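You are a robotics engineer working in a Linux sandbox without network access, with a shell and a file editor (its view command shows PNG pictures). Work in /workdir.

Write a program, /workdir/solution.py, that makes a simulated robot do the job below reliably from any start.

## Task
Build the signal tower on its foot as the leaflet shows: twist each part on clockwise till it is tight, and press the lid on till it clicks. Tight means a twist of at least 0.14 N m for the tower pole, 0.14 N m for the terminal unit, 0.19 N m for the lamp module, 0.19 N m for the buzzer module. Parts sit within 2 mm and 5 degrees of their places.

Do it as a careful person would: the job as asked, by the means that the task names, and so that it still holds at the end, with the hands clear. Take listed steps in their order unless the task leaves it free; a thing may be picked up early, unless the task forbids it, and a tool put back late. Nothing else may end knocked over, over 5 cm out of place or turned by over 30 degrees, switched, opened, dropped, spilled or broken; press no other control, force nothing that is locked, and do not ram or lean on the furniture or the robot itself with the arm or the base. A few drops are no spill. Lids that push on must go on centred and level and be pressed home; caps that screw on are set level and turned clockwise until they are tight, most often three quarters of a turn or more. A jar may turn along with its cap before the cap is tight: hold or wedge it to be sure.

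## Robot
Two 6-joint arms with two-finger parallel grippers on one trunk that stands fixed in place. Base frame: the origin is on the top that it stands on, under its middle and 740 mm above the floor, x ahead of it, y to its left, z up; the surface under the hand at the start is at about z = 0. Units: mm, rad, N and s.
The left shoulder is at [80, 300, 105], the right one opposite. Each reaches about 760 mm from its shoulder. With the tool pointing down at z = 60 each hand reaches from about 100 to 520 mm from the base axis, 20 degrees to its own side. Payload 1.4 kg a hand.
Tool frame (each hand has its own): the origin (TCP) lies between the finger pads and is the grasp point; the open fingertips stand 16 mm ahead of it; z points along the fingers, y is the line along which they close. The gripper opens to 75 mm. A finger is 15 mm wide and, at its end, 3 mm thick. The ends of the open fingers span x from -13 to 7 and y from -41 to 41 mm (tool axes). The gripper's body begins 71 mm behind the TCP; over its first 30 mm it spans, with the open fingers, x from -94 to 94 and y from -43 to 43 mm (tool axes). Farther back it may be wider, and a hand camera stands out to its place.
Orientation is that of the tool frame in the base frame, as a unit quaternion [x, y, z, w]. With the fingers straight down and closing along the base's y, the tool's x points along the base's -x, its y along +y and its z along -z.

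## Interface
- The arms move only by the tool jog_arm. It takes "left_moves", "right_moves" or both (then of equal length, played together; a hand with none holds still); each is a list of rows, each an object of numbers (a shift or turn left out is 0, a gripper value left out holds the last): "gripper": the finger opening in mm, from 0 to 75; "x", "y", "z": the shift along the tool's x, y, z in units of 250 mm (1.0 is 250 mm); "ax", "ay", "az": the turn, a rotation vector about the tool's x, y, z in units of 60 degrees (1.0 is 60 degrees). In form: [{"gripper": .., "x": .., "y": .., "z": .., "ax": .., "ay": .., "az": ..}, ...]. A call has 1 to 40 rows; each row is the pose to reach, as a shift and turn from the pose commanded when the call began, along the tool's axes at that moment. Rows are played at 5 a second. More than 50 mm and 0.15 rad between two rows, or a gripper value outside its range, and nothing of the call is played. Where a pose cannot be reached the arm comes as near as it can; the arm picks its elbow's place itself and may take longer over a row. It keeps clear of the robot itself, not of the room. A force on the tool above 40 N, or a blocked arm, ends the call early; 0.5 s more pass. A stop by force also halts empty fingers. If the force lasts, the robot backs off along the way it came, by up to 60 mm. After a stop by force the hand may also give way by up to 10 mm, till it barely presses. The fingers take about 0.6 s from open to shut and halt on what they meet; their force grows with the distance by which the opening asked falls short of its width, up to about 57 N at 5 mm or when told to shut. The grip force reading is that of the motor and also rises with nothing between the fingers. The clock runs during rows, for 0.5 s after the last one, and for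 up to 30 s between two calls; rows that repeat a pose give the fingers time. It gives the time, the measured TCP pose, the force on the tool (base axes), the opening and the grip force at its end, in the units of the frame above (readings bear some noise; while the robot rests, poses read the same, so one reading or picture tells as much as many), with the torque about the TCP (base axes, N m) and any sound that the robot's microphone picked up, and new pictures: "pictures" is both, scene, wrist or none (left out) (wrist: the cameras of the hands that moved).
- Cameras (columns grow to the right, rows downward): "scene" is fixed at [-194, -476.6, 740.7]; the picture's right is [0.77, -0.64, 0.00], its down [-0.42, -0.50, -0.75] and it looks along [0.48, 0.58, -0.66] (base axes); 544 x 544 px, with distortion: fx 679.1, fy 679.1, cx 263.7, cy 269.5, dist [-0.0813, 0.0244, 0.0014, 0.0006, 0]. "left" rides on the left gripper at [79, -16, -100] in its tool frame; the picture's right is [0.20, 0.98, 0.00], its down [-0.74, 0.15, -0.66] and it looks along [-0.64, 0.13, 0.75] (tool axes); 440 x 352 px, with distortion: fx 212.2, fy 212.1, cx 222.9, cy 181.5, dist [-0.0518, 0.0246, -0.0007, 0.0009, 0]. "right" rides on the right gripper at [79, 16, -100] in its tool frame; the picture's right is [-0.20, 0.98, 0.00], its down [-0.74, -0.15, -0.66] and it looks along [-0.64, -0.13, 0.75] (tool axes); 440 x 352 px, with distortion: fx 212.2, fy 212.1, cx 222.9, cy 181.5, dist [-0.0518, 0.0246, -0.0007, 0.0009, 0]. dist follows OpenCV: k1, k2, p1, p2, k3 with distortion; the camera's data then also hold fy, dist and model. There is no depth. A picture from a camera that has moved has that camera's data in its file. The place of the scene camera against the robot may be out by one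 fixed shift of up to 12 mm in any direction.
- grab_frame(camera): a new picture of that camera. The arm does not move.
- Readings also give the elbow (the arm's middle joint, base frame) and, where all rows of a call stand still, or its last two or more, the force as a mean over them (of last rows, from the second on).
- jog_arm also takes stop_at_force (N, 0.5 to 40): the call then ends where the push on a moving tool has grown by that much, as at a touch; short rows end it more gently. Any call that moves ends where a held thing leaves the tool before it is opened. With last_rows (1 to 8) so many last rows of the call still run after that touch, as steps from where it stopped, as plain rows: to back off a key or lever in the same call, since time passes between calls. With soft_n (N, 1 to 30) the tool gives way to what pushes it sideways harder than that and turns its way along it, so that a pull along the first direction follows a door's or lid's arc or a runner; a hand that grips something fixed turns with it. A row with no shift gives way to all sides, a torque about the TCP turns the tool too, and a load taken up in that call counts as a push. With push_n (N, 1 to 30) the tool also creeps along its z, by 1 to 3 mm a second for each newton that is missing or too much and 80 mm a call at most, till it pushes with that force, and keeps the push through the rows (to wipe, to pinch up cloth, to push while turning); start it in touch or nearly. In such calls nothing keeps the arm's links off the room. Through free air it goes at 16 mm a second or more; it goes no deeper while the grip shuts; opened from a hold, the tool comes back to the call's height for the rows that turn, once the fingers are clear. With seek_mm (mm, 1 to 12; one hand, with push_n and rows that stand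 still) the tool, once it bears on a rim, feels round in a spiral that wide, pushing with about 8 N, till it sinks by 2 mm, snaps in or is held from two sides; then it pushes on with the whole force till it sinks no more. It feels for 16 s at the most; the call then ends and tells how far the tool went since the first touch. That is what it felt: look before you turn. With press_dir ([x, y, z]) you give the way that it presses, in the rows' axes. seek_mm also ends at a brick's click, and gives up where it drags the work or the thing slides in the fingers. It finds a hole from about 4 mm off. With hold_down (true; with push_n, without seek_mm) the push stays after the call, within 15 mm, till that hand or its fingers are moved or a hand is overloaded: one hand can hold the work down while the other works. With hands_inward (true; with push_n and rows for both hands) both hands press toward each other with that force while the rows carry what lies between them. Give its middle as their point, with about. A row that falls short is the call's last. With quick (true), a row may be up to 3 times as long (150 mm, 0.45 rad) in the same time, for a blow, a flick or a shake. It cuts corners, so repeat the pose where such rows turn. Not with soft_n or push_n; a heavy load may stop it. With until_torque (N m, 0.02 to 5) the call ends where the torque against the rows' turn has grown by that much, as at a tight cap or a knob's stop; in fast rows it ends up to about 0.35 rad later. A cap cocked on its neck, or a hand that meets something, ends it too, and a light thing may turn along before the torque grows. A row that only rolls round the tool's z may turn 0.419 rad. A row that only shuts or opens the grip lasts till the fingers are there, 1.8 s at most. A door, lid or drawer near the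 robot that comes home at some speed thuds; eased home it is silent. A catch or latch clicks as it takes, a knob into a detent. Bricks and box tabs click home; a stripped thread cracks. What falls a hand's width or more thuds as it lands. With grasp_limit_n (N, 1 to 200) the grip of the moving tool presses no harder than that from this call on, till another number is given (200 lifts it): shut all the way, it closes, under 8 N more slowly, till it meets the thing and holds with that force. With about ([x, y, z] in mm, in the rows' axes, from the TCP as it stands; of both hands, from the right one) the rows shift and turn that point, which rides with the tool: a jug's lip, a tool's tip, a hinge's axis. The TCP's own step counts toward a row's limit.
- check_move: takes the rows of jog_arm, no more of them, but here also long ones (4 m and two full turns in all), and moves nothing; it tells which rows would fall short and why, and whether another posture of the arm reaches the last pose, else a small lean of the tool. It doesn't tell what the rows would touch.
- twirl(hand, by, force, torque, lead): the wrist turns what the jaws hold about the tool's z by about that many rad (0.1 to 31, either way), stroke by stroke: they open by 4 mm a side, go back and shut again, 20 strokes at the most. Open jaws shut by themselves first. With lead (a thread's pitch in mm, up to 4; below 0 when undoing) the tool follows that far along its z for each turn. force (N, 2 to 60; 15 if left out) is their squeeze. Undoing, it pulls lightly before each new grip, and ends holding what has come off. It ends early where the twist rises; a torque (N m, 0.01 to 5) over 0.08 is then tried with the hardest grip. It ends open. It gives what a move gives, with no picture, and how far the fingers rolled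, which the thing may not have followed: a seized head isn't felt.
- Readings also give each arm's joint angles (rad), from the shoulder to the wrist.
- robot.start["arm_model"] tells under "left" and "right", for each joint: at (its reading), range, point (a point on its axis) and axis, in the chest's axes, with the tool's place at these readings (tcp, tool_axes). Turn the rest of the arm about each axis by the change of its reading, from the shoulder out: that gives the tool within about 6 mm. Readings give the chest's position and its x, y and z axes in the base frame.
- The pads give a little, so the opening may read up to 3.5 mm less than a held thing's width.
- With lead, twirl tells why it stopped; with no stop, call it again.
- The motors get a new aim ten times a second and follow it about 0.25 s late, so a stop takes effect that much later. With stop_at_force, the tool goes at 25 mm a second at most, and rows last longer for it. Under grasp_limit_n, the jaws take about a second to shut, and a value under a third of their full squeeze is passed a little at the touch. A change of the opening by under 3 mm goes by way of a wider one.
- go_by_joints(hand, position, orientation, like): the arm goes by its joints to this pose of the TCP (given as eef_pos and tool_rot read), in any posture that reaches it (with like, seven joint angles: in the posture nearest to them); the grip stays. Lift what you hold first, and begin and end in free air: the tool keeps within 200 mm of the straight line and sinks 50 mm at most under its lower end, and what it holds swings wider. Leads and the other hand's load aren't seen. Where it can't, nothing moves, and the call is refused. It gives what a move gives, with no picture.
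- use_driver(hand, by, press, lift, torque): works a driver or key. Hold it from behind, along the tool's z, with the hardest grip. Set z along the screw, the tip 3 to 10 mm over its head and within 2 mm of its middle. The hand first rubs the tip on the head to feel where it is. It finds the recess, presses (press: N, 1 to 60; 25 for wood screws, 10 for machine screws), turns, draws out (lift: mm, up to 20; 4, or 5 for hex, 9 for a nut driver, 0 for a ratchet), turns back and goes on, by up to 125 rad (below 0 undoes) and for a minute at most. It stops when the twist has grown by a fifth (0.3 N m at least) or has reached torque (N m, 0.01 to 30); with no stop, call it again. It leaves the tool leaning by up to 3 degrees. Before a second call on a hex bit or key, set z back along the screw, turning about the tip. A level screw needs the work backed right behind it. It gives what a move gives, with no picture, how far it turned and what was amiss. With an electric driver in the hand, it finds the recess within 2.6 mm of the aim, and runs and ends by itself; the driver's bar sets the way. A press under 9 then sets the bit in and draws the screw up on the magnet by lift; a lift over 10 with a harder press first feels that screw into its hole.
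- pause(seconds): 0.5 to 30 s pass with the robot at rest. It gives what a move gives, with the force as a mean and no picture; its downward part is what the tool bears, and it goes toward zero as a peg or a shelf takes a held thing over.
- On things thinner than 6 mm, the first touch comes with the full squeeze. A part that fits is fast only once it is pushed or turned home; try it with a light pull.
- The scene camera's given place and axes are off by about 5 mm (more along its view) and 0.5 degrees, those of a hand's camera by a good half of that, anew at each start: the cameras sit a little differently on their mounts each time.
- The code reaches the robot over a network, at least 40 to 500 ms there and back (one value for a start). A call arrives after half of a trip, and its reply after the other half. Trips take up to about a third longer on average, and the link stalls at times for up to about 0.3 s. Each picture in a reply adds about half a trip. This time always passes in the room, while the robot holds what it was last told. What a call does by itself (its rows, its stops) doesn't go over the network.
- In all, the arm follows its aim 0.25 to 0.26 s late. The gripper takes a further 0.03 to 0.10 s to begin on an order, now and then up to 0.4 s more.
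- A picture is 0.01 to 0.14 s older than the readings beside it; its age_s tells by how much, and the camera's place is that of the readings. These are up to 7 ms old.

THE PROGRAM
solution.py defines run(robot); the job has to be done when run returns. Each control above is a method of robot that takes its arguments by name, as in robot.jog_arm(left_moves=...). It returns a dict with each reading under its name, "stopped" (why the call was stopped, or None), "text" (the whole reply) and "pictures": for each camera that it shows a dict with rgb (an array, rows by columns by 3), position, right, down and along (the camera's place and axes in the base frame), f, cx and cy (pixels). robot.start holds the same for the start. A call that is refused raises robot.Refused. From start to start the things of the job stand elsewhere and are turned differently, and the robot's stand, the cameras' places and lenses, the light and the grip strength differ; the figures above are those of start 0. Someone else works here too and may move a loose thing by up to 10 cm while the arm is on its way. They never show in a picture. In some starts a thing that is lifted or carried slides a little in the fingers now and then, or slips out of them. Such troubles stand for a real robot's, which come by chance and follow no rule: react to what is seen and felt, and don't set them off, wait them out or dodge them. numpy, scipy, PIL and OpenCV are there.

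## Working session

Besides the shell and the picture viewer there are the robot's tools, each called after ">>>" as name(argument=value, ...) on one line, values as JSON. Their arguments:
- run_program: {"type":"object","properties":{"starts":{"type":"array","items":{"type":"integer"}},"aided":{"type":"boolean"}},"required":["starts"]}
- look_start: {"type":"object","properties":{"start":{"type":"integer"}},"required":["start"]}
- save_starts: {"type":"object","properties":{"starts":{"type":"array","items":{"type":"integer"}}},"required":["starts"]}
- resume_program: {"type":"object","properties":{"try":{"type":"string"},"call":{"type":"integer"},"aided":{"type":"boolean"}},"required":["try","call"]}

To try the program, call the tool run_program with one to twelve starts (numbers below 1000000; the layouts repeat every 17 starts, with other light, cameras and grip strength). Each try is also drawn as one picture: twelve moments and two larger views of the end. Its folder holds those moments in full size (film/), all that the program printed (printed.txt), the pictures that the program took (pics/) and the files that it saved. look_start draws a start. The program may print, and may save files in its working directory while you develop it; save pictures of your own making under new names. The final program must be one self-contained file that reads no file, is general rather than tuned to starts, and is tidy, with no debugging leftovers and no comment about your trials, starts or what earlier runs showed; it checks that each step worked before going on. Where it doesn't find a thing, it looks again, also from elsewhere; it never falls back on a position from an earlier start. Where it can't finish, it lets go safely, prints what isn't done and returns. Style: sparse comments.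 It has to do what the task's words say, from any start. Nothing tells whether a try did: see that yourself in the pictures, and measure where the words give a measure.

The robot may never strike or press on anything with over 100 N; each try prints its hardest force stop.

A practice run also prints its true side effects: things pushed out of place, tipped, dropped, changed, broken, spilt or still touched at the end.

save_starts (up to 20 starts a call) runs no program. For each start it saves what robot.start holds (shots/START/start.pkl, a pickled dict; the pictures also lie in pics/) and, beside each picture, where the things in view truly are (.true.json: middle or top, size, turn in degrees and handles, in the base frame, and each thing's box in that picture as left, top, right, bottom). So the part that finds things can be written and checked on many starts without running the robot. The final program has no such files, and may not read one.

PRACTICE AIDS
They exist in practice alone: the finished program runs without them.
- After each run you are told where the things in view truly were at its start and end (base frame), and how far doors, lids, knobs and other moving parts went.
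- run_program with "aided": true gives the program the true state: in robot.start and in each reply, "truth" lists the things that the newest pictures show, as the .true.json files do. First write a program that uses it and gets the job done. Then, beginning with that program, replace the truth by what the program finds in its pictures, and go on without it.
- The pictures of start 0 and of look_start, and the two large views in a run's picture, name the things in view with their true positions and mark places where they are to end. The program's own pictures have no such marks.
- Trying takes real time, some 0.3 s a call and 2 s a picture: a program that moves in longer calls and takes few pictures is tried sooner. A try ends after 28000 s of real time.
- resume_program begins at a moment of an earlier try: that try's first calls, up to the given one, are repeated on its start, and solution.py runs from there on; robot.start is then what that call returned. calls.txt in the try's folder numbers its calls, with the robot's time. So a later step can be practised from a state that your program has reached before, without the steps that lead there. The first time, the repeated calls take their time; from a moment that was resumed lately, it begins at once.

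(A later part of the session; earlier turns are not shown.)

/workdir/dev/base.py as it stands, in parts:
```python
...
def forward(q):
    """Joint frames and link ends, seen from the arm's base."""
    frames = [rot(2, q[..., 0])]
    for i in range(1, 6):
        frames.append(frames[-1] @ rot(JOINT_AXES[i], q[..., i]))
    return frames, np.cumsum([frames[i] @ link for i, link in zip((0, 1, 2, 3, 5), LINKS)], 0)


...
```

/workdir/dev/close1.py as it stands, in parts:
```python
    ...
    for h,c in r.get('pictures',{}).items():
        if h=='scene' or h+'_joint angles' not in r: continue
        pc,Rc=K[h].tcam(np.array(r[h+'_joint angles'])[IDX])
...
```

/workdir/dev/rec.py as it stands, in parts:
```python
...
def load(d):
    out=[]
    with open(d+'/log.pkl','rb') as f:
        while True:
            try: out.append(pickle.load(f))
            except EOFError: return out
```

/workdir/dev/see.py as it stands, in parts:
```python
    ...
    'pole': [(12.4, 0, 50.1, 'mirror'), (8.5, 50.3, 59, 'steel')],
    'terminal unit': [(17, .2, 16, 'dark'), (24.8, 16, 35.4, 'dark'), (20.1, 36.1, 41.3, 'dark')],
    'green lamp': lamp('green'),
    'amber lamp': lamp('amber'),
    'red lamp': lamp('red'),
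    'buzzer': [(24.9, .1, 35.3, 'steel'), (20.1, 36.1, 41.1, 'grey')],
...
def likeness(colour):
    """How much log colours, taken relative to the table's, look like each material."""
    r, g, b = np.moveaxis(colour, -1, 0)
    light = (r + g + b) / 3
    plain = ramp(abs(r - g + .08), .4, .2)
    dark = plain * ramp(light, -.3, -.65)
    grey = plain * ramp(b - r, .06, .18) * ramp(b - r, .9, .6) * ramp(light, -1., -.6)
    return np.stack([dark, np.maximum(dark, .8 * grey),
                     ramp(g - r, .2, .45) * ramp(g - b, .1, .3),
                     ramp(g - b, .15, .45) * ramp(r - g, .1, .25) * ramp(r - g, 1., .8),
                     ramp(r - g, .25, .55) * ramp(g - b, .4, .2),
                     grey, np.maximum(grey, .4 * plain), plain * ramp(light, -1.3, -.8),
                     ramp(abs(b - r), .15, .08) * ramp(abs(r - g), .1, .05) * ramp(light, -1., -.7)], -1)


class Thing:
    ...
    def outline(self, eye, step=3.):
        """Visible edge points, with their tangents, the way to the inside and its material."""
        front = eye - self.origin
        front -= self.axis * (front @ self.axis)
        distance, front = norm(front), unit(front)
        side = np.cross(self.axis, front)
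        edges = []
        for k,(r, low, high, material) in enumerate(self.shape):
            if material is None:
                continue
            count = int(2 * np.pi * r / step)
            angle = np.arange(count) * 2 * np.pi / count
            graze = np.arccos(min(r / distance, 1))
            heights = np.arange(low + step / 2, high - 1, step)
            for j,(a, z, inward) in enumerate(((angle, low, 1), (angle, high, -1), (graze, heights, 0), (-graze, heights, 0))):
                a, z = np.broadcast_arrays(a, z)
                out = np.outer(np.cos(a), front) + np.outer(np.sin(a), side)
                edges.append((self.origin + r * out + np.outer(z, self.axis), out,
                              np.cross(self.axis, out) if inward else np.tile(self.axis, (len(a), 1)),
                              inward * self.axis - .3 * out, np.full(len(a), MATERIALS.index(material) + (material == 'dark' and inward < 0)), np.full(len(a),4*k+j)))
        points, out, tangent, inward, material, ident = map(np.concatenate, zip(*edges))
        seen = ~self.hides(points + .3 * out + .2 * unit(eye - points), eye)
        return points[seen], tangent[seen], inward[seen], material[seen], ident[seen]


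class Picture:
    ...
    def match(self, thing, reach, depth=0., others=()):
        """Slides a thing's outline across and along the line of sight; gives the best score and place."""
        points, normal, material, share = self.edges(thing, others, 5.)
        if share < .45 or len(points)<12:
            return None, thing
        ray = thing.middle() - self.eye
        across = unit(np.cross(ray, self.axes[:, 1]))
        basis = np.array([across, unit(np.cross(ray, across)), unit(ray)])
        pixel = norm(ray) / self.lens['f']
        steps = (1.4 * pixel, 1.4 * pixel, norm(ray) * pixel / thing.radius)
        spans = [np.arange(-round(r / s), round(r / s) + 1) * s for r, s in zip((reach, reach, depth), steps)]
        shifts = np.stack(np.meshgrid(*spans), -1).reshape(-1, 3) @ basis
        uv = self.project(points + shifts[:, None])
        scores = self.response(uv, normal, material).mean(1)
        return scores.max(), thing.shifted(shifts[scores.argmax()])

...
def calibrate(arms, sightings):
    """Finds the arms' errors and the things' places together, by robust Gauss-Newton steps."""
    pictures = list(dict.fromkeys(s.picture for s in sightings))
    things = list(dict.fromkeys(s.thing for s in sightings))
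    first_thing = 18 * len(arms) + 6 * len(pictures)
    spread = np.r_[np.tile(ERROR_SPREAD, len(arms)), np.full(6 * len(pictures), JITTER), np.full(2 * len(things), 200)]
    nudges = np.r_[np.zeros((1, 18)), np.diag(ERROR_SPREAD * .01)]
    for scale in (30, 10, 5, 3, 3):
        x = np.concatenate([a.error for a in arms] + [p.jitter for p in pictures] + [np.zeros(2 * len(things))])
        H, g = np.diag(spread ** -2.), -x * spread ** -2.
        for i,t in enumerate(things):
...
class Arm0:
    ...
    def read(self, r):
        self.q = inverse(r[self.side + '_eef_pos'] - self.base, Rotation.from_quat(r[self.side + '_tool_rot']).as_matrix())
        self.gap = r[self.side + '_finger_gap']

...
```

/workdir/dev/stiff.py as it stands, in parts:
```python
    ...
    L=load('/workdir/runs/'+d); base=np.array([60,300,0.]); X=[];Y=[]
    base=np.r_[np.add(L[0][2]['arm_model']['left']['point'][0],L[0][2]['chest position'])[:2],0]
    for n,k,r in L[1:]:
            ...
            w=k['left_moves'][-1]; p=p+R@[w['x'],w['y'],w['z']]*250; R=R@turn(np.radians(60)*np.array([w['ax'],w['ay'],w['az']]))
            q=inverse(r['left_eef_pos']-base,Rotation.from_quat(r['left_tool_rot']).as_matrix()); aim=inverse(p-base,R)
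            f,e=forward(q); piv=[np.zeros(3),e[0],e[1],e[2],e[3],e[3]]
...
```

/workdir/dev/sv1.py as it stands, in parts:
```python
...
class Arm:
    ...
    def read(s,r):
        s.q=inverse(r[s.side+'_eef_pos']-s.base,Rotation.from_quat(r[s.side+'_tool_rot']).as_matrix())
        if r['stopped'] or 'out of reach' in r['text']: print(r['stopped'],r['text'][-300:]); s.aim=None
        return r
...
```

```bash
mkdir -p /workdir/dev/src; cd /workdir/dev/src; cat > 1_arm.py <<'EOF'
"""Builds the signal tower: finds the parts with the hand cameras, sets each on, and twists or presses it home."""
from collections import namedtuple

import cv2
import numpy as np
from scipy import ndimage
from scipy.spatial.transform import Rotation

UP = np.array([0., 0., 1.])


class Mishap(Exception):
    """A step did not work out."""


def rot(axis, angle):
    angle = np.asarray(angle, float)
    i, j = (axis + 1) % 3, (axis + 2) % 3
    R = np.zeros(angle.shape + (3, 3))
    R[..., axis, axis] = 1
    R[..., i, i] = R[..., j, j] = np.cos(angle)
    R[..., j, i], R[..., i, j] = np.sin(angle), -np.sin(angle)
    return R


def turn(vector):
    return Rotation.from_rotvec(vector).as_matrix()


def log_turn(R):
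    return Rotation.from_matrix(R).as_rotvec()


def norm(v):
    return np.linalg.norm(v, axis=-1)


def unit(v):
    return v / (norm(v)[..., None] + 1e-12)


def wrap(angle):
    return (angle + np.pi) % (2 * np.pi) - np.pi


def ramp(x, zero, one):
    return np.clip((x - zero) / (one - zero), 0, 1)


def frame_about(axis):
    """Axes, as rows, whose z is the given direction and whose y is near the old y."""
    y = unit(np.cross(axis, np.cross([1e-4, 1, 0], axis)))
    return np.array([np.cross(y, axis), y, axis])


# ---- The arms ----

# Links of the stretched-up arm, ending at shoulder, elbow, wrist pitch, wrist centre and TCP.
LINKS = np.array([[20, 0, 105], [0, 0, 264], [-60, 0, 245], [0, 0, 74], [44, 0, 166.3]])
JOINT_AXES = (2, 1, 1, 1, 0, 2)
LOWER = np.array([-2.55, -1.53, .46, -1.53, -1.53, -2.05])
UPPER = np.array([2.55, 2.05, 3.05, 1.53, 1.53, 2.05])
SAG = np.array([0, .24, .2, .3, 1., 0]) * 1e-4
# A moving joint trails its command by DROOP plus or minus FRICTION.
FRICTION = np.array([7.5, 14.5, 16, 14, 13, 11.5]) * 1e-3
DROOP = np.array([0, -1.5, -3.3, -.7, 0, 0]) * 1e-3
# Balls (x, y, z, radius) that cover the hand, in tool axes.
FINGER_BALLS = np.array([[-3, 1.5, 9, 9], [-8, 4, -8, 13], [-14, 7, -32, 19], [-12, 10, -55, 17], [-45, 10, -48, 19],
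                         [-75, 10, -58, 16], [-97, 10, -62, 11]])
BODY_BALLS = np.array([[-20, 22, -80, 28], [-20, -22, -80, 28], [-68, 22, -80, 28], [-68, -22, -80, 28], [-44, 0, -110, 32],
                       [-44, 0, -160, 34], [20, 8, -118, 8], [52, 12, -115, 8], [88, 17, -110, 18]])
FULL_GRIP = 200


def forward(q):
    """Joint frames and link ends, seen from the arm's base."""
    frames = [rot(2, q[..., 0])]
    for i in range(1, 6):
        frames.append(frames[-1] @ rot(JOINT_AXES[i], q[..., i]))
    return frames, np.cumsum([frames[i] @ link for i, link in zip((0, 1, 2, 3, 5), LINKS)], 0)


def inverse(p, R):
    wrist = p - R @ LINKS[4]
    swing = np.arctan2(wrist[..., 1], wrist[..., 0])
    M = rot(2, -swing) @ R
    pitch = np.arctan2(M[..., 0, 2], M[..., 2, 2]) % (2 * np.pi)
    out = norm(wrist[..., :2]) - LINKS[0, 0] - LINKS[3, 2] * np.sin(pitch)
    up = wrist[..., 2] - LINKS[0, 2] - LINKS[3, 2] * np.cos(pitch)
    a, b = norm(LINKS[1:3])
    bend = np.arccos(np.clip((out ** 2 + up ** 2 - a * a - b * b) / (2 * a * b), -1, 1))
    shoulder = np.arctan2(out, up) - np.arctan2(b * np.sin(bend), a + b * np.cos(bend))
    elbow = bend - np.arctan2(LINKS[2, 0], LINKS[2, 2])
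    return np.stack([swing, shoulder, elbow, pitch - shoulder - elbow,
                     -np.arcsin(np.clip(M[..., 1, 2], -1, 1)), np.arctan2(M[..., 1, 0], M[..., 1, 1])], -1)


def sag(q):
    frames, ends = forward(q)
    weight = ends[4] - frames[5] @ [45, 0, 90]
    return SAG * np.stack([(np.cross(UP, weight - ends[np.clip(i - 1, 0, 3)]) * frames[i][..., k]).sum(-1)
                           for i, k in enumerate(JOINT_AXES)], -1)


def subdivide(path, pace):
    """Splits a path of joint angles into rows of at most pace times 45 mm and 0.14 rad."""
    rows = [path[0]]
    for a, b in zip(path, path[1:]):
        frames, ends = forward(np.linspace(a, b, 9))
        turns = log_turn(frames[5][:-1].transpose(0, 2, 1) @ frames[5][1:])
        size = 8 * max(norm(np.diff(ends[4], axis=0)).max() / 45, norm(turns).max() / .14, abs(b - a).max() / 2)
        rows.extend(np.linspace(a, b, int(size / pace) + 2)[1:])
    return np.array(rows)


class Arm:
    def __init__(self, robot, side):
        self.robot, self.side = robot, side
        self.base = np.r_[np.add(robot.start['arm_model'][side]['point'][0], robot.start['chest position'])[:2], 0]
        self.inward = -np.sign(self.base[1])
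        self.error = np.zeros(18)
        self.aim = self.held = self.table_colour = None
        self.heard = ''
        self.read(robot.start)
        frames, ends = forward(self.q)
        data = robot.start['pictures'][side]
        self.mount = ((data['position'] - self.base - ends[4]) @ frames[5],
                      turn(log_turn(frames[5].T @ np.array([data['right'], data['down'], data['along']]).T)))

    def read(self, reply):
        self.reply = reply
        self.q = inverse(reply[self.side + '_eef_pos'] - self.base, Rotation.from_quat(reply[self.side + '_tool_rot']).as_matrix())
        self.gap = reply[self.side + '_finger_gap']
        self.torque = reply[self.side + '_torque'][2]
        self.heard += str(reply.get('heard', ''))

    def tool(self, q, error=None):
        """Where the tool truly is at these joint readings."""
        e = self.error if error is None else error
        frames, ends = forward(q + sag(q) + e[..., :6])
        lean = turn(e[..., 6:9])
        return (lean @ ends[4][..., None])[..., 0] + self.base + e[..., 9:12], lean @ frames[5]

    def camera(self, q, error=None):
        e = self.error if error is None else error
        p, R = self.tool(q, e)
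        return p + (R @ (self.mount[0] + e[..., 15:])[..., None])[..., 0], R @ turn(e[..., 12:15]) @ self.mount[1]

    def joints(self, p, R):
        lean = turn(self.error[6:9])
        q = inverse((p - self.base - self.error[9:12]) @ lean, lean.T @ R) - self.error[:6]
        return q - sag(q)

    def posture(self, reach, swing, height, heading, tilt):
        """Joint angles for a TCP given around the base; swing and heading count toward the other arm."""
        p = self.base + rot(2, swing * self.inward)[..., 0] * np.asarray(reach)[..., None] + np.multiply.outer(height, UP)
        return self.joints(p, rot(2, heading * self.inward) @ rot(1, np.pi - tilt))

    def holding(self, grip, thing, spin, lift=0.):
        """Joint angles that bring a grip (a thing in tool axes) to this thing, spun about its axis and lifted."""
        R = frame_about(thing.axis).T @ rot(2, spin) @ frame_about(grip.axis)
        p = thing.origin + np.multiply.outer(lift, UP) - R @ grip.origin
        return self.joints(p, np.broadcast_to(R, p.shape + (3,)))

    def balls(self, q, gap, load=None):
        """Centres and radii of balls over the hand, its load and, as the last seven, the arm's links."""
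        finger = FINGER_BALLS + [0, gap / 2, 0, 0]
        hand = np.r_[finger, finger * [1, -1, 1, 1], BODY_BALLS * [1, self.inward, 1, 1]]
        if load:
            hand = np.r_[hand, [[*(load.origin + load.axis * load.height * k), load.radius + 2] for k in (.3, .7)]]
        p, R = self.tool(q)
        frames, ends = forward(q + self.error[:6])
        forearm = [ends[1] + frames[2] @ [-60, 0, z] for z in (50, 115, 180)]
        links = np.stack([ends[3] - 68 * frames[3][..., 0], ends[2], *forearm, ends[1], (ends[0] + 2 * ends[1]) / 3], -2)
        centres = np.concatenate([p[..., None, :] + hand[:, :3] @ np.swapaxes(R, -1, -2), links + self.base], -2)
        return centres, np.r_[hand[:, 3], 42, 45, 35, 35, 35, 45, 40]

    def relax(self):
        """Sets the command to where the arm is, which takes any load off it."""
        self.aim = self.q
        frames, ends = forward(self.q)
        self.read(self.robot.go_by_joints(hand=self.side, position=(ends[4] + self.base).tolist(),
                                          orientation=Rotation.from_matrix(frames[5]).as_quat().tolist(),
                                          like=list(map(float, self.reply[self.side + '_joint angles']))))

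    def play(self, path, fingers=None, **options):
        if self.aim is None:
            self.relax()
        path = subdivide(np.r_[[self.aim], path], 1)
        for first in range(0, len(path) - 1, 40):
            frames, ends = forward(path[first:first + 41])
            R, p = frames[5], ends[4]
            steps = np.c_[(p[1:] - p[0]) @ R[0] / 250, log_turn(R[0].T @ R[1:]) / np.radians(60)]
            rows = [dict(zip(('x', 'y', 'z', 'ax', 'ay', 'az'), step)) for step in steps.tolist()]
            if fingers is not None:
                rows[0]['gripper'] = float(fingers)
            self.aim = None
            self.read(self.robot.jog_arm(**{self.side + '_moves': rows}, **options))
            if self.reply['stopped'] and 'until_torque' in options:
                return
            if self.reply['stopped'] or 'out of reach' in self.reply['text']:
                raise Mishap(self.reply['stopped'] or 'the arm fell short')
        self.aim = path[-1]

    def move(self, waypoints, pace=.7, **options):
        """Follows the waypoints, leading each joint by its friction."""
        path = subdivide(np.r_[[self.q], waypoints], pace)
        path = path[1:] + DROOP + .85 * FRICTION * np.clip(np.diff(path, axis=0) / .001, -1, 1)
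        self.play(np.r_[path, path[-1:]], **options)

    def reach(self, q, tolerance=.7):
        self.move([q], .4)
        for _ in range(6):
            (p, R), (p_wanted, R_wanted) = self.tool(self.q), self.tool(q)
            if norm((p - p_wanted) * [1, 1, .5]) < tolerance and norm(log_turn(R @ R_wanted.T)[:2]) < .012 * tolerance:
                return
            error = q - self.q
            pulling = (self.aim - self.q - DROOP) * error > 0
            aim = np.where(pulling, self.aim + .8 * error, q + DROOP + .75 * FRICTION * np.sign(error))
            self.play([np.where(abs(error) < .001, self.aim, aim)] * 2)

    def grip(self, width, force=FULL_GRIP):
        if self.aim is None:
            self.relax()
        self.play([self.aim] * 3, width, grasp_limit_n=force)

    def look(self):
        if self.aim is None:
            self.relax()
        self.play([self.aim], pictures='wrist')
        return Picture(self, self.reply['pictures'][self.side])


EOF
cat > 2_see.py <<'EOF'
# ---- The things and how they look ----

def lamp(colour):
    return [(25, .2, 5.5, 'dark'), (24.8, 5.5, 33.5, colour), (24.9, 33.5, 35.2, 'dark'), (20.1, 35.9, 40.8, 'dark')]


# Every thing is a stack of cylinders: radius, bottom, top, material.
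SHAPES = {
    'foot': [(36, 0, 3.1, 'dark'), (16, 3.1, 13.8, None), (8.7, 13.8, 22.4, 'steel')],
    'pole': [(12.4, 0, 50.1, 'mirror'), (8.5, 50.3, 59, 'steel')],
    'terminal unit': [(17, .2, 16, 'dark'), (24.8, 16, 35.4, 'dark'), (20.1, 36.1, 41.3, 'dark')],
    'green lamp': lamp('green'),
    'amber lamp': lamp('amber'),
    'red lamp': lamp('red'),
    'buzzer': [(24.9, .1, 35.3, 'steel'), (20.1, 36.1, 41.1, 'grey')],
    'lid': [(24.9, 0, 11.5, 'dark'), (17, 11.5, 14.5, None)],
}
# What gives a thing away, in the order of the search: material, height, distance from the axis and size of the patch.
CUES = {
    'green lamp': ('green', 19, 25, 30),
    'amber lamp': ('amber', 19, 25, 30),
    'red lamp': ('red', 19, 25, 30),
    'foot': ('sheen', 3, 0, 70),
    'lid': ('sheen', 10, 0, 50),
    'buzzer': ('grey', 38, 0, 45),
    'terminal unit': ('sheen', 34, 0, 50),
    'pole': ('grey', 55, 0, 18),
}
MATERIALS = ('dark', 'sheen', 'green', 'amber', 'red', 'grey', 'steel', 'mirror', 'table')
FINGER = np.array([[7, 0, 16], [-13, 0, 16], [7, 3, 16], [-13, 3, 16], [5, 0, -57], [5, 20, -57], [-105, 0, -62], [-105, 20, -62]])
GRID = np.stack(np.meshgrid(np.arange(-80, 640, 3.), np.arange(-620, 620, 3.), [0], indexing='ij'), -1)[:, :, 0]


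def likeness(colour):
    """How much log colours, taken relative to the table's, look like each material."""
    r, g, b = np.moveaxis(colour, -1, 0)
    light = (r + g + b) / 3
    plain = ramp(abs(r - g + .08), .4, .2)
    dark = plain * ramp(light, -.3, -.65)
    grey = plain * ramp(b - r, .06, .18) * ramp(b - r, .9, .6) * ramp(light, -1., -.6)
    return np.stack([dark, np.maximum(dark, .8 * grey),
                     ramp(g - r, .2, .45) * ramp(g - b, .1, .3),
                     ramp(g - b, .15, .45) * ramp(r - g, .1, .25) * ramp(r - g, 1., .8),
                     ramp(r - g, .25, .55) * ramp(g - b, .4, .2),
                     grey, np.maximum(grey, .4 * plain), plain * ramp(light, -1.3, -.8),
                     ramp(abs(b - r), .15, .08) * ramp(abs(r - g), .1, .05) * ramp(light, -1., -.7)], -1)


class Thing:
    def __init__(self, shape, origin, axis=UP):
        self.shape, self.origin, self.axis = shape, np.array(origin, float), np.array(axis, float)
        self.height = shape[-1][2]
        self.radius = max(ring[0] for ring in shape)
        self.middle = self.origin + self.axis * self.height / 2

    def shifted(self, shift):
        return Thing(self.shape, self.origin + shift, self.axis)

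    def out_of(self, p, R):
        return Thing(self.shape, p + R @ self.origin, R @ self.axis)

    def within(self, p, R):
        return Thing(self.shape, (self.origin - p) @ R, self.axis @ R)

    def distance(self, points):
        along = (points - self.middle) @ self.axis
        across = np.sqrt(np.maximum(((points - self.middle) ** 2).sum(-1) - along ** 2, 0)) - self.radius
        along = abs(along) - self.height / 2
        return np.hypot(np.maximum(along, 0), np.maximum(across, 0)) + np.minimum(np.maximum(along, across), 0)

    def rims(self):
        out = rot(2, np.arange(20) * np.pi / 10)[:, 0] @ frame_about(self.axis)
        return [self.origin + np.concatenate([(r + 1.5) * out + z * self.axis for z in (low - 1, high + 1)])
                for r, low, high, _ in self.shape]

    def hides(self, points, eye):
        start, ray = points - self.origin, eye - points
        z, dz = start @ self.axis, ray @ self.axis + 1e-9
        start, ray = start - np.outer(z, self.axis), ray - np.outer(dz, self.axis)
        r, low, high = np.array([ring[:3] for ring in self.shape], float).T[..., None]
        enter, leave = np.sort(np.clip([(low - z) / dz, (high - z) / dz], 0, 1), 0)
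        t = np.clip(-(start * ray).sum(1) / ((ray * ray).sum(1) + 1e-9), enter, leave)
        return ((leave > enter) & (norm(start + t[..., None] * ray) < r)).any(0)

    def outline(self, eye, step):
        """Visible edge points, with their tangents, the way to the inside and its material."""
        front = eye - self.origin
        front -= self.axis * (front @ self.axis)
        distance, front = norm(front) + 1e-9, unit(front)
        side = np.cross(self.axis, front)
        edges = []
        for r, low, high, material in self.shape:
            if material is None:
                continue
            angle = np.linspace(0, 2 * np.pi, int(2 * np.pi * r / step), endpoint=False)
            graze = np.arccos(min(r / distance, 1))
            heights = np.arange(low + step / 2, high - 1, step)
            for a, z, inward in ((angle, low, 1), (angle, high, -1), (graze, heights, 0), (-graze, heights, 0)):
                a, z = np.broadcast_arrays(a, z)
                out = np.outer(np.cos(a), front) + np.outer(np.sin(a), side)
                edges.append((self.origin + r * out + np.outer(z, self.axis), out,
                              np.cross(self.axis, out) if inward else np.tile(self.axis, (len(a), 1)),
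                              inward * self.axis - .3 * out,
                              np.full(len(a), MATERIALS.index('sheen' if material == 'dark' and inward < 0 else material))))
        points, out, tangent, inward, material = map(np.concatenate, zip(*edges))
        seen = ~self.hides(points + .3 * out + .2 * unit(eye - points), eye)
        return points[seen], tangent[seen], inward[seen], material[seen]


class Picture:
    def __init__(self, arm, data):
        self.arm, self.q, self.gap, self.lens = arm, arm.q, arm.gap, data
        self.image = data['rgb'].astype(np.float32)
        self.jitter = np.zeros(6)
        self.aim()
        self.blocked = np.zeros(self.image.shape[:2], np.uint8)
        body = [[x, y, z] for x in (-105, 3) for y in (-52, 52) for z in (-65, -90)]
        finger = FINGER + [0, self.gap / 2, 0]
        for solid in (body, finger, finger * [1, -1, 1]):
            self.cover(self.blocked, solid @ self.tool[1].T + self.tool[0])
        self.blocked = cv2.dilate(self.blocked, np.ones((9, 9), np.uint8))

    def aim(self):
        self.eye, self.axes = self.arm.camera(self.q + self.jitter)
        self.tool = self.arm.tool(self.q + self.jitter)

    def project(self, points):
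        X = (points - self.eye) @ self.axes
        x, y = np.moveaxis(np.clip(X[..., :2] / np.maximum(X[..., 2:], 1), -2, 2), -1, 0)
        k1, k2, p1, p2, k3 = self.lens['dist']
        r2 = x * x + y * y
        scale = 1 + r2 * (k1 + r2 * (k2 + r2 * k3))
        return np.stack([self.lens['f'] * (x * scale + 2 * p1 * x * y + p2 * (r2 + 2 * x * x)) + self.lens['cx'],
                         self.lens['fy'] * (y * scale + 2 * p2 * x * y + p1 * (r2 + 2 * y * y)) + self.lens['cy']], -1)

    def cover(self, mask, points):
        if ((points - self.eye) @ self.axes[:, 2]).min() > 10:
            cv2.fillConvexPoly(mask, cv2.convexHull(self.project(points).round().astype(np.int32)), 1)

    def in_view(self, points, covered_by=()):
        covered = np.zeros_like(self.blocked)
        for thing in covered_by:
            for rim in thing.rims():
                self.cover(covered, rim)
        uv = self.project(points)
        size = np.array(self.blocked.shape[::-1])
        u, v = np.moveaxis(np.clip(uv, 0, size - 1).astype(int), -1, 0)
        local = (points - self.tool[0]) @ self.tool[1]
        between = (abs(local[..., 1]) < self.gap / 2 + 4) & (local[..., 2] > -45) & (norm(local) < 70)
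        ahead = (points - self.eye) @ self.axes[:, 2] > 10
        return ahead & ((uv > 4) & (uv < size - 5)).all(-1) & (between | (self.blocked[v, u] == 0)) & (covered[v, u] == 0)

    def sample(self, uv, image=None):
        grid = uv.reshape(len(uv), -1, 2).astype(np.float32)
        image = self.image if image is None else image
        values = cv2.remap(image, grid, None, cv2.INTER_LINEAR, borderMode=cv2.BORDER_REPLICATE)
        return values.reshape(uv.shape[:-1] + image.shape[2:])

    def colour(self, uv):
        return np.log(self.sample(uv) + 12) - self.arm.table_colour

    def edges(self, thing, others=(), step=3.):
        """The outline in view: points, outward normals in the picture, materials, and how complete it is."""
        points, tangent, inward, material = thing.outline(self.eye, step)
        seen = self.in_view(points, others)
        points, tangent, inward, material = points[seen], tangent[seen], inward[seen], material[seen]
        uv = self.project(points)
        normal = unit((self.project(points + tangent) - uv) @ rot(2, np.pi / 2)[:2, :2])
        normal *= -np.sign(((self.project(points + inward) - uv) * normal).sum(1))[:, None]
        return points, normal, material, min(1, len(points) / np.clip(len(seen), 30, 600 / step))

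    def response(self, uv, normal, material):
        deep, inner, outer, far = (self.colour(uv + d * normal) for d in (-3, -1.2, 1.2, 3))
        step = inner - outer - .4 * (deep - far)
        contrast = norm(step) + 1.5 * norm(np.diff(step, axis=-1))
        fits = np.maximum(*(likeness(c)[..., np.arange(len(material)), material] for c in (inner, deep)))
        return contrast ** 2 / (contrast ** 2 + .03) * fits

    def match(self, thing, reach, depth=0., others=()):
        """Slides a thing's outline across and along the line of sight; gives the best score and place."""
        points, normal, material, share = self.edges(thing, others, 5.)
        if share < .45:
            return 0, thing
        ray = thing.middle - self.eye
        pixel = norm(ray) / self.lens['f']
        steps = (1.4 * pixel, 1.4 * pixel, norm(ray) * pixel / thing.radius)
        spans = [np.arange(-round(r / s), round(r / s) + 1) * s for r, s in zip((reach, reach, depth), steps)]
        shifts = np.stack(np.meshgrid(*spans), -1).reshape(-1, 3) @ frame_about(unit(ray))
        scores = np.concatenate([self.response(self.project(points + batch[:, None]), normal, material).mean(1)
                                 for batch in np.array_split(shifts, len(shifts) // 1000 + 1)])
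        return scores.max(), thing.shifted(shifts[scores.argmax()])

    def measure(self, thing, others=(), shift=3., lean=.03, start=None):
        """Fits the outline to the edges, keeping near the given pose by about this shift and lean."""
        moved = np.zeros(6)
        if start:
            moved, thing = np.r_[start.origin - thing.origin, np.cross(thing.axis, start.axis)], start
        offsets = np.arange(-3.5, 3.6, .5)
        prior = 1 / np.r_[np.full(3, shift), np.full(3, lean), .25] ** 2
        for window in (1.6, 1.2, 1.):
            points, normal, material, _ = self.edges(thing, others)
            if len(points) < 15:
                return None
            uv = self.project(points)[:, None] + offsets[:, None] * normal[:, None]
            profile = self.sample(uv)
            slope = norm(profile[:, 2:] - profile[:, :-2])
            inside = likeness(self.colour(uv[:, 1:-1] - 1.5 * normal[:, None]))[np.arange(len(uv)), :, material]
            peaks = (slope[:, 1:-1] >= slope[:, 2:]) & (slope[:, 1:-1] > slope[:, :-2])
            merit = peaks * (np.sqrt(slope) * (.1 + inside) * np.exp(-.5 * (offsets[1:-1] / window) ** 2))[:, 1:-1]
            rows, k = np.arange(len(uv)), merit.argmax(1) + 1
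            before, peak, after = slope[rows, k - 1], slope[rows, k], slope[rows, k + 1]
            error = offsets[k + 1] + .25 * (after - before) / np.maximum(2 * peak - before - after, 1e-3)
            trust = peaks.any(1) * peak ** 2 / (peak ** 2 + 18 ** 2) * (.1 + inside[rows, k])
            J = np.stack([((self.project(points + d) - self.project(points - d)) * normal).sum(1) / 2 for d in np.eye(3)], 1)
            J = np.c_[J, np.cross(points - thing.origin, J), np.ones(len(J))]
            step = np.zeros(7)
            for scale in (1.5, .8, .5, .5):
                weight = trust / (1 + ((error - J @ step) / scale) ** 2) ** 2
                weight *= 12 / .3 ** 2 / max(weight.sum(), 25)
                H, g = J.T * weight @ J, J.T * weight @ error
                step = np.linalg.solve(H + np.diag(prior), g - prior * np.r_[moved, 0])
            moved += step[:6]
            thing = Thing(thing.shape, thing.origin + step[:3], turn(step[3:6]) @ thing.axis)
        # The seventh unknown, how far blur swells the outline, is eliminated.
        H[6, 6] += prior[6]
        g = g[:6] - H[:6, 6] * g[6] / H[6, 6]
        H = H[:6, :6] - np.outer(H[:6, 6], H[:6, 6]) / H[6, 6]
        L = np.linalg.cholesky(H + 1e-6 * np.eye(6)).T
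        return Sighting(self, thing, L, np.linalg.solve(L.T, g - H @ step[:6]))


class Sighting:
    """What one picture tells of a thing's pose: the fit, and equations for it in the camera's frame."""

    def __init__(self, picture, fitted, equations, target):
        self.picture, self.fitted, self.target = picture, fitted, target
        self.seen = fitted.within(picture.eye, picture.axes)
        self.equations = equations @ np.kron(np.eye(2), picture.axes)

    def residual(self, eye, axes, origin):
        origin = ((origin - eye)[..., None, :] @ axes)[..., 0, :]
        offset = np.concatenate([origin - self.seen.origin, np.cross(self.seen.axis, UP @ axes)], -1)
        return offset @ self.equations.T - self.target


# Spread of an arm's errors: joint zeros, base turn and shift, camera turn and shift.
ERROR_SPREAD = np.array([.008, .012, .012, .04, .04, .04, .006, .015, .006, 10, 4, 6, .006, .006, .006, 3, 3, 3])
JITTER = .0015


def calibrate(arms, places, sightings):
    """Finds the arms' errors and the places of standing things together, from (name, sighting) pairs."""
    pictures, names = list(dict.fromkeys(s.picture for _, s in sightings)), list(places)
    first_picture = 18 * len(arms)
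    first_place = first_picture + 6 * len(pictures)
    spread = np.r_[np.tile(ERROR_SPREAD, len(arms)), np.full(6 * len(pictures), JITTER), np.full(2 * len(names), 200)]
    nudges = np.r_[np.zeros((1, 18)), np.diag(ERROR_SPREAD * .01)]
    for scale in (30, 10, 5, 3, 3):
        x = np.concatenate([a.error for a in arms] + [p.jitter for p in pictures] + [np.zeros(2 * len(names))])
        H, g = np.diag(spread ** -2.), -x * spread ** -2.
        cameras = {p: p.arm.camera(p.q + p.jitter, p.arm.error + nudges) for p in pictures}
        for name, s in sightings:
            eye, axes = cameras[s.picture]
            r = s.residual(eye, axes, places[name])
            by_arm = (r[1:] - r[0]).T / (ERROR_SPREAD * .01)
            J = np.c_[by_arm, by_arm[:, :6], s.equations[:, :3] @ axes[0].T[:, :2]]
            at = np.r_[18 * arms.index(s.picture.arm) + np.arange(18), first_picture + 6 * pictures.index(s.picture) + np.arange(6),
                       first_place + 2 * names.index(name) + np.arange(2)]
            weight = 1 / (1 + (norm(r[0]) / scale) ** 2)
            H[np.ix_(at, at)] += weight * J.T @ J
            g[at] -= weight * J.T @ r[0]
        step = np.linalg.solve(H, g)
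        for arm, d in zip(arms, step[:first_picture].reshape(-1, 18)):
            arm.error = arm.error + d
        for picture, d in zip(pictures, step[first_picture:first_place].reshape(-1, 6)):
            picture.jitter = picture.jitter + d
        for name, d in zip(names, step[first_place:].reshape(-1, 2)):
            places[name] = places[name] + [*d, 0]


def candidates(pictures, name, count, others=()):
    """Places on the table where the pictures agree on this thing's cue, with the cue's strength."""
    material, height, radius, size = CUES[name]
    points = GRID + height * UP
    total, views = np.zeros((2,) + GRID.shape[:2])
    for picture in pictures:
        near = points + radius * unit((picture.eye - points) * [1, 1, 0])
        weight = picture.in_view(near, others) * np.minimum(1, 300 / norm(near - picture.eye)) ** 2
        total += weight * likeness(picture.colour(picture.project(near)))[..., MATERIALS.index(material)]
        views += weight
    agreed = total / (views + .2)
    cue = cv2.GaussianBlur(agreed, None, size / 12) - cv2.GaussianBlur(agreed, None, size / 5)
    peaks = (cue == cv2.dilate(cue, np.ones((9, 9)))) & (cue > .03)
    for thing in others:
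        peaks &= norm((GRID - thing.middle)[..., :2]) > thing.radius + SHAPES[name][0][0] - 12
    best = np.argsort(-cue[peaks])[:count]
    return zip(GRID[peaks][best], cue[peaks][best])


def search(pictures, name, others):
    """The likeliest place of a standing thing, or None."""
    span = np.arange(-14, 15, 2.)
    shifts = np.stack(np.meshgrid(span, span, [0]), -1).reshape(-1, 3)
    found = []
    for point, cue in candidates(pictures, name, 10, others):
        thing = Thing(SHAPES[name], point)
        total, views = np.zeros((len(span), len(span))), .15
        ring = point + rot(2, np.arange(20) * np.pi / 10) @ [thing.radius + 16, 0, 0]
        bare = np.zeros(20)
        for picture in pictures:
            points, normal, material, share = picture.edges(thing, others, 5.)
            if share > .45:
                weight = share * min(1, 300 / norm(picture.eye - point)) ** 2
                scores = picture.response(picture.project(points + shifts[:, None]), normal, material).mean(1)
                total += weight * cv2.dilate(scores.reshape(total.shape), cv2.getStructuringElement(cv2.MORPH_CROSS, (3, 3)))
                views += weight
                bare = np.maximum(bare, picture.in_view(ring) * likeness(picture.colour(picture.project(ring)))[:, -1])
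        total = cv2.GaussianBlur(total, (3, 3), .5) / views
        found.append((total.max() * bare.mean() * cue ** .3, thing.shifted(shifts[total.argmax()])))
    note('search', name, [(round(float(s), 2), t.origin[:2].round().tolist()) for s, t in sorted(found, key=lambda f: -f[0])[:3]])
    score, thing = max(found, key=lambda f: f[0], default=(0, None))
    return thing if score > .15 else None


EOF
```

```text
(no output)
```

```bash
cd /workdir/dev/src; wc -l *; tail -5 2_see.py
```

```text
  233 1_arm.py
  324 2_see.py
  557 total
    note('search', name, [(round(float(s), 2), t.origin[:2].round().tolist()) for s, t in sorted(found, key=lambda f: -f[0])[:3]])
    score, thing = max(found, key=lambda f: f[0], default=(0, None))
    return thing if score > .15 else None
```

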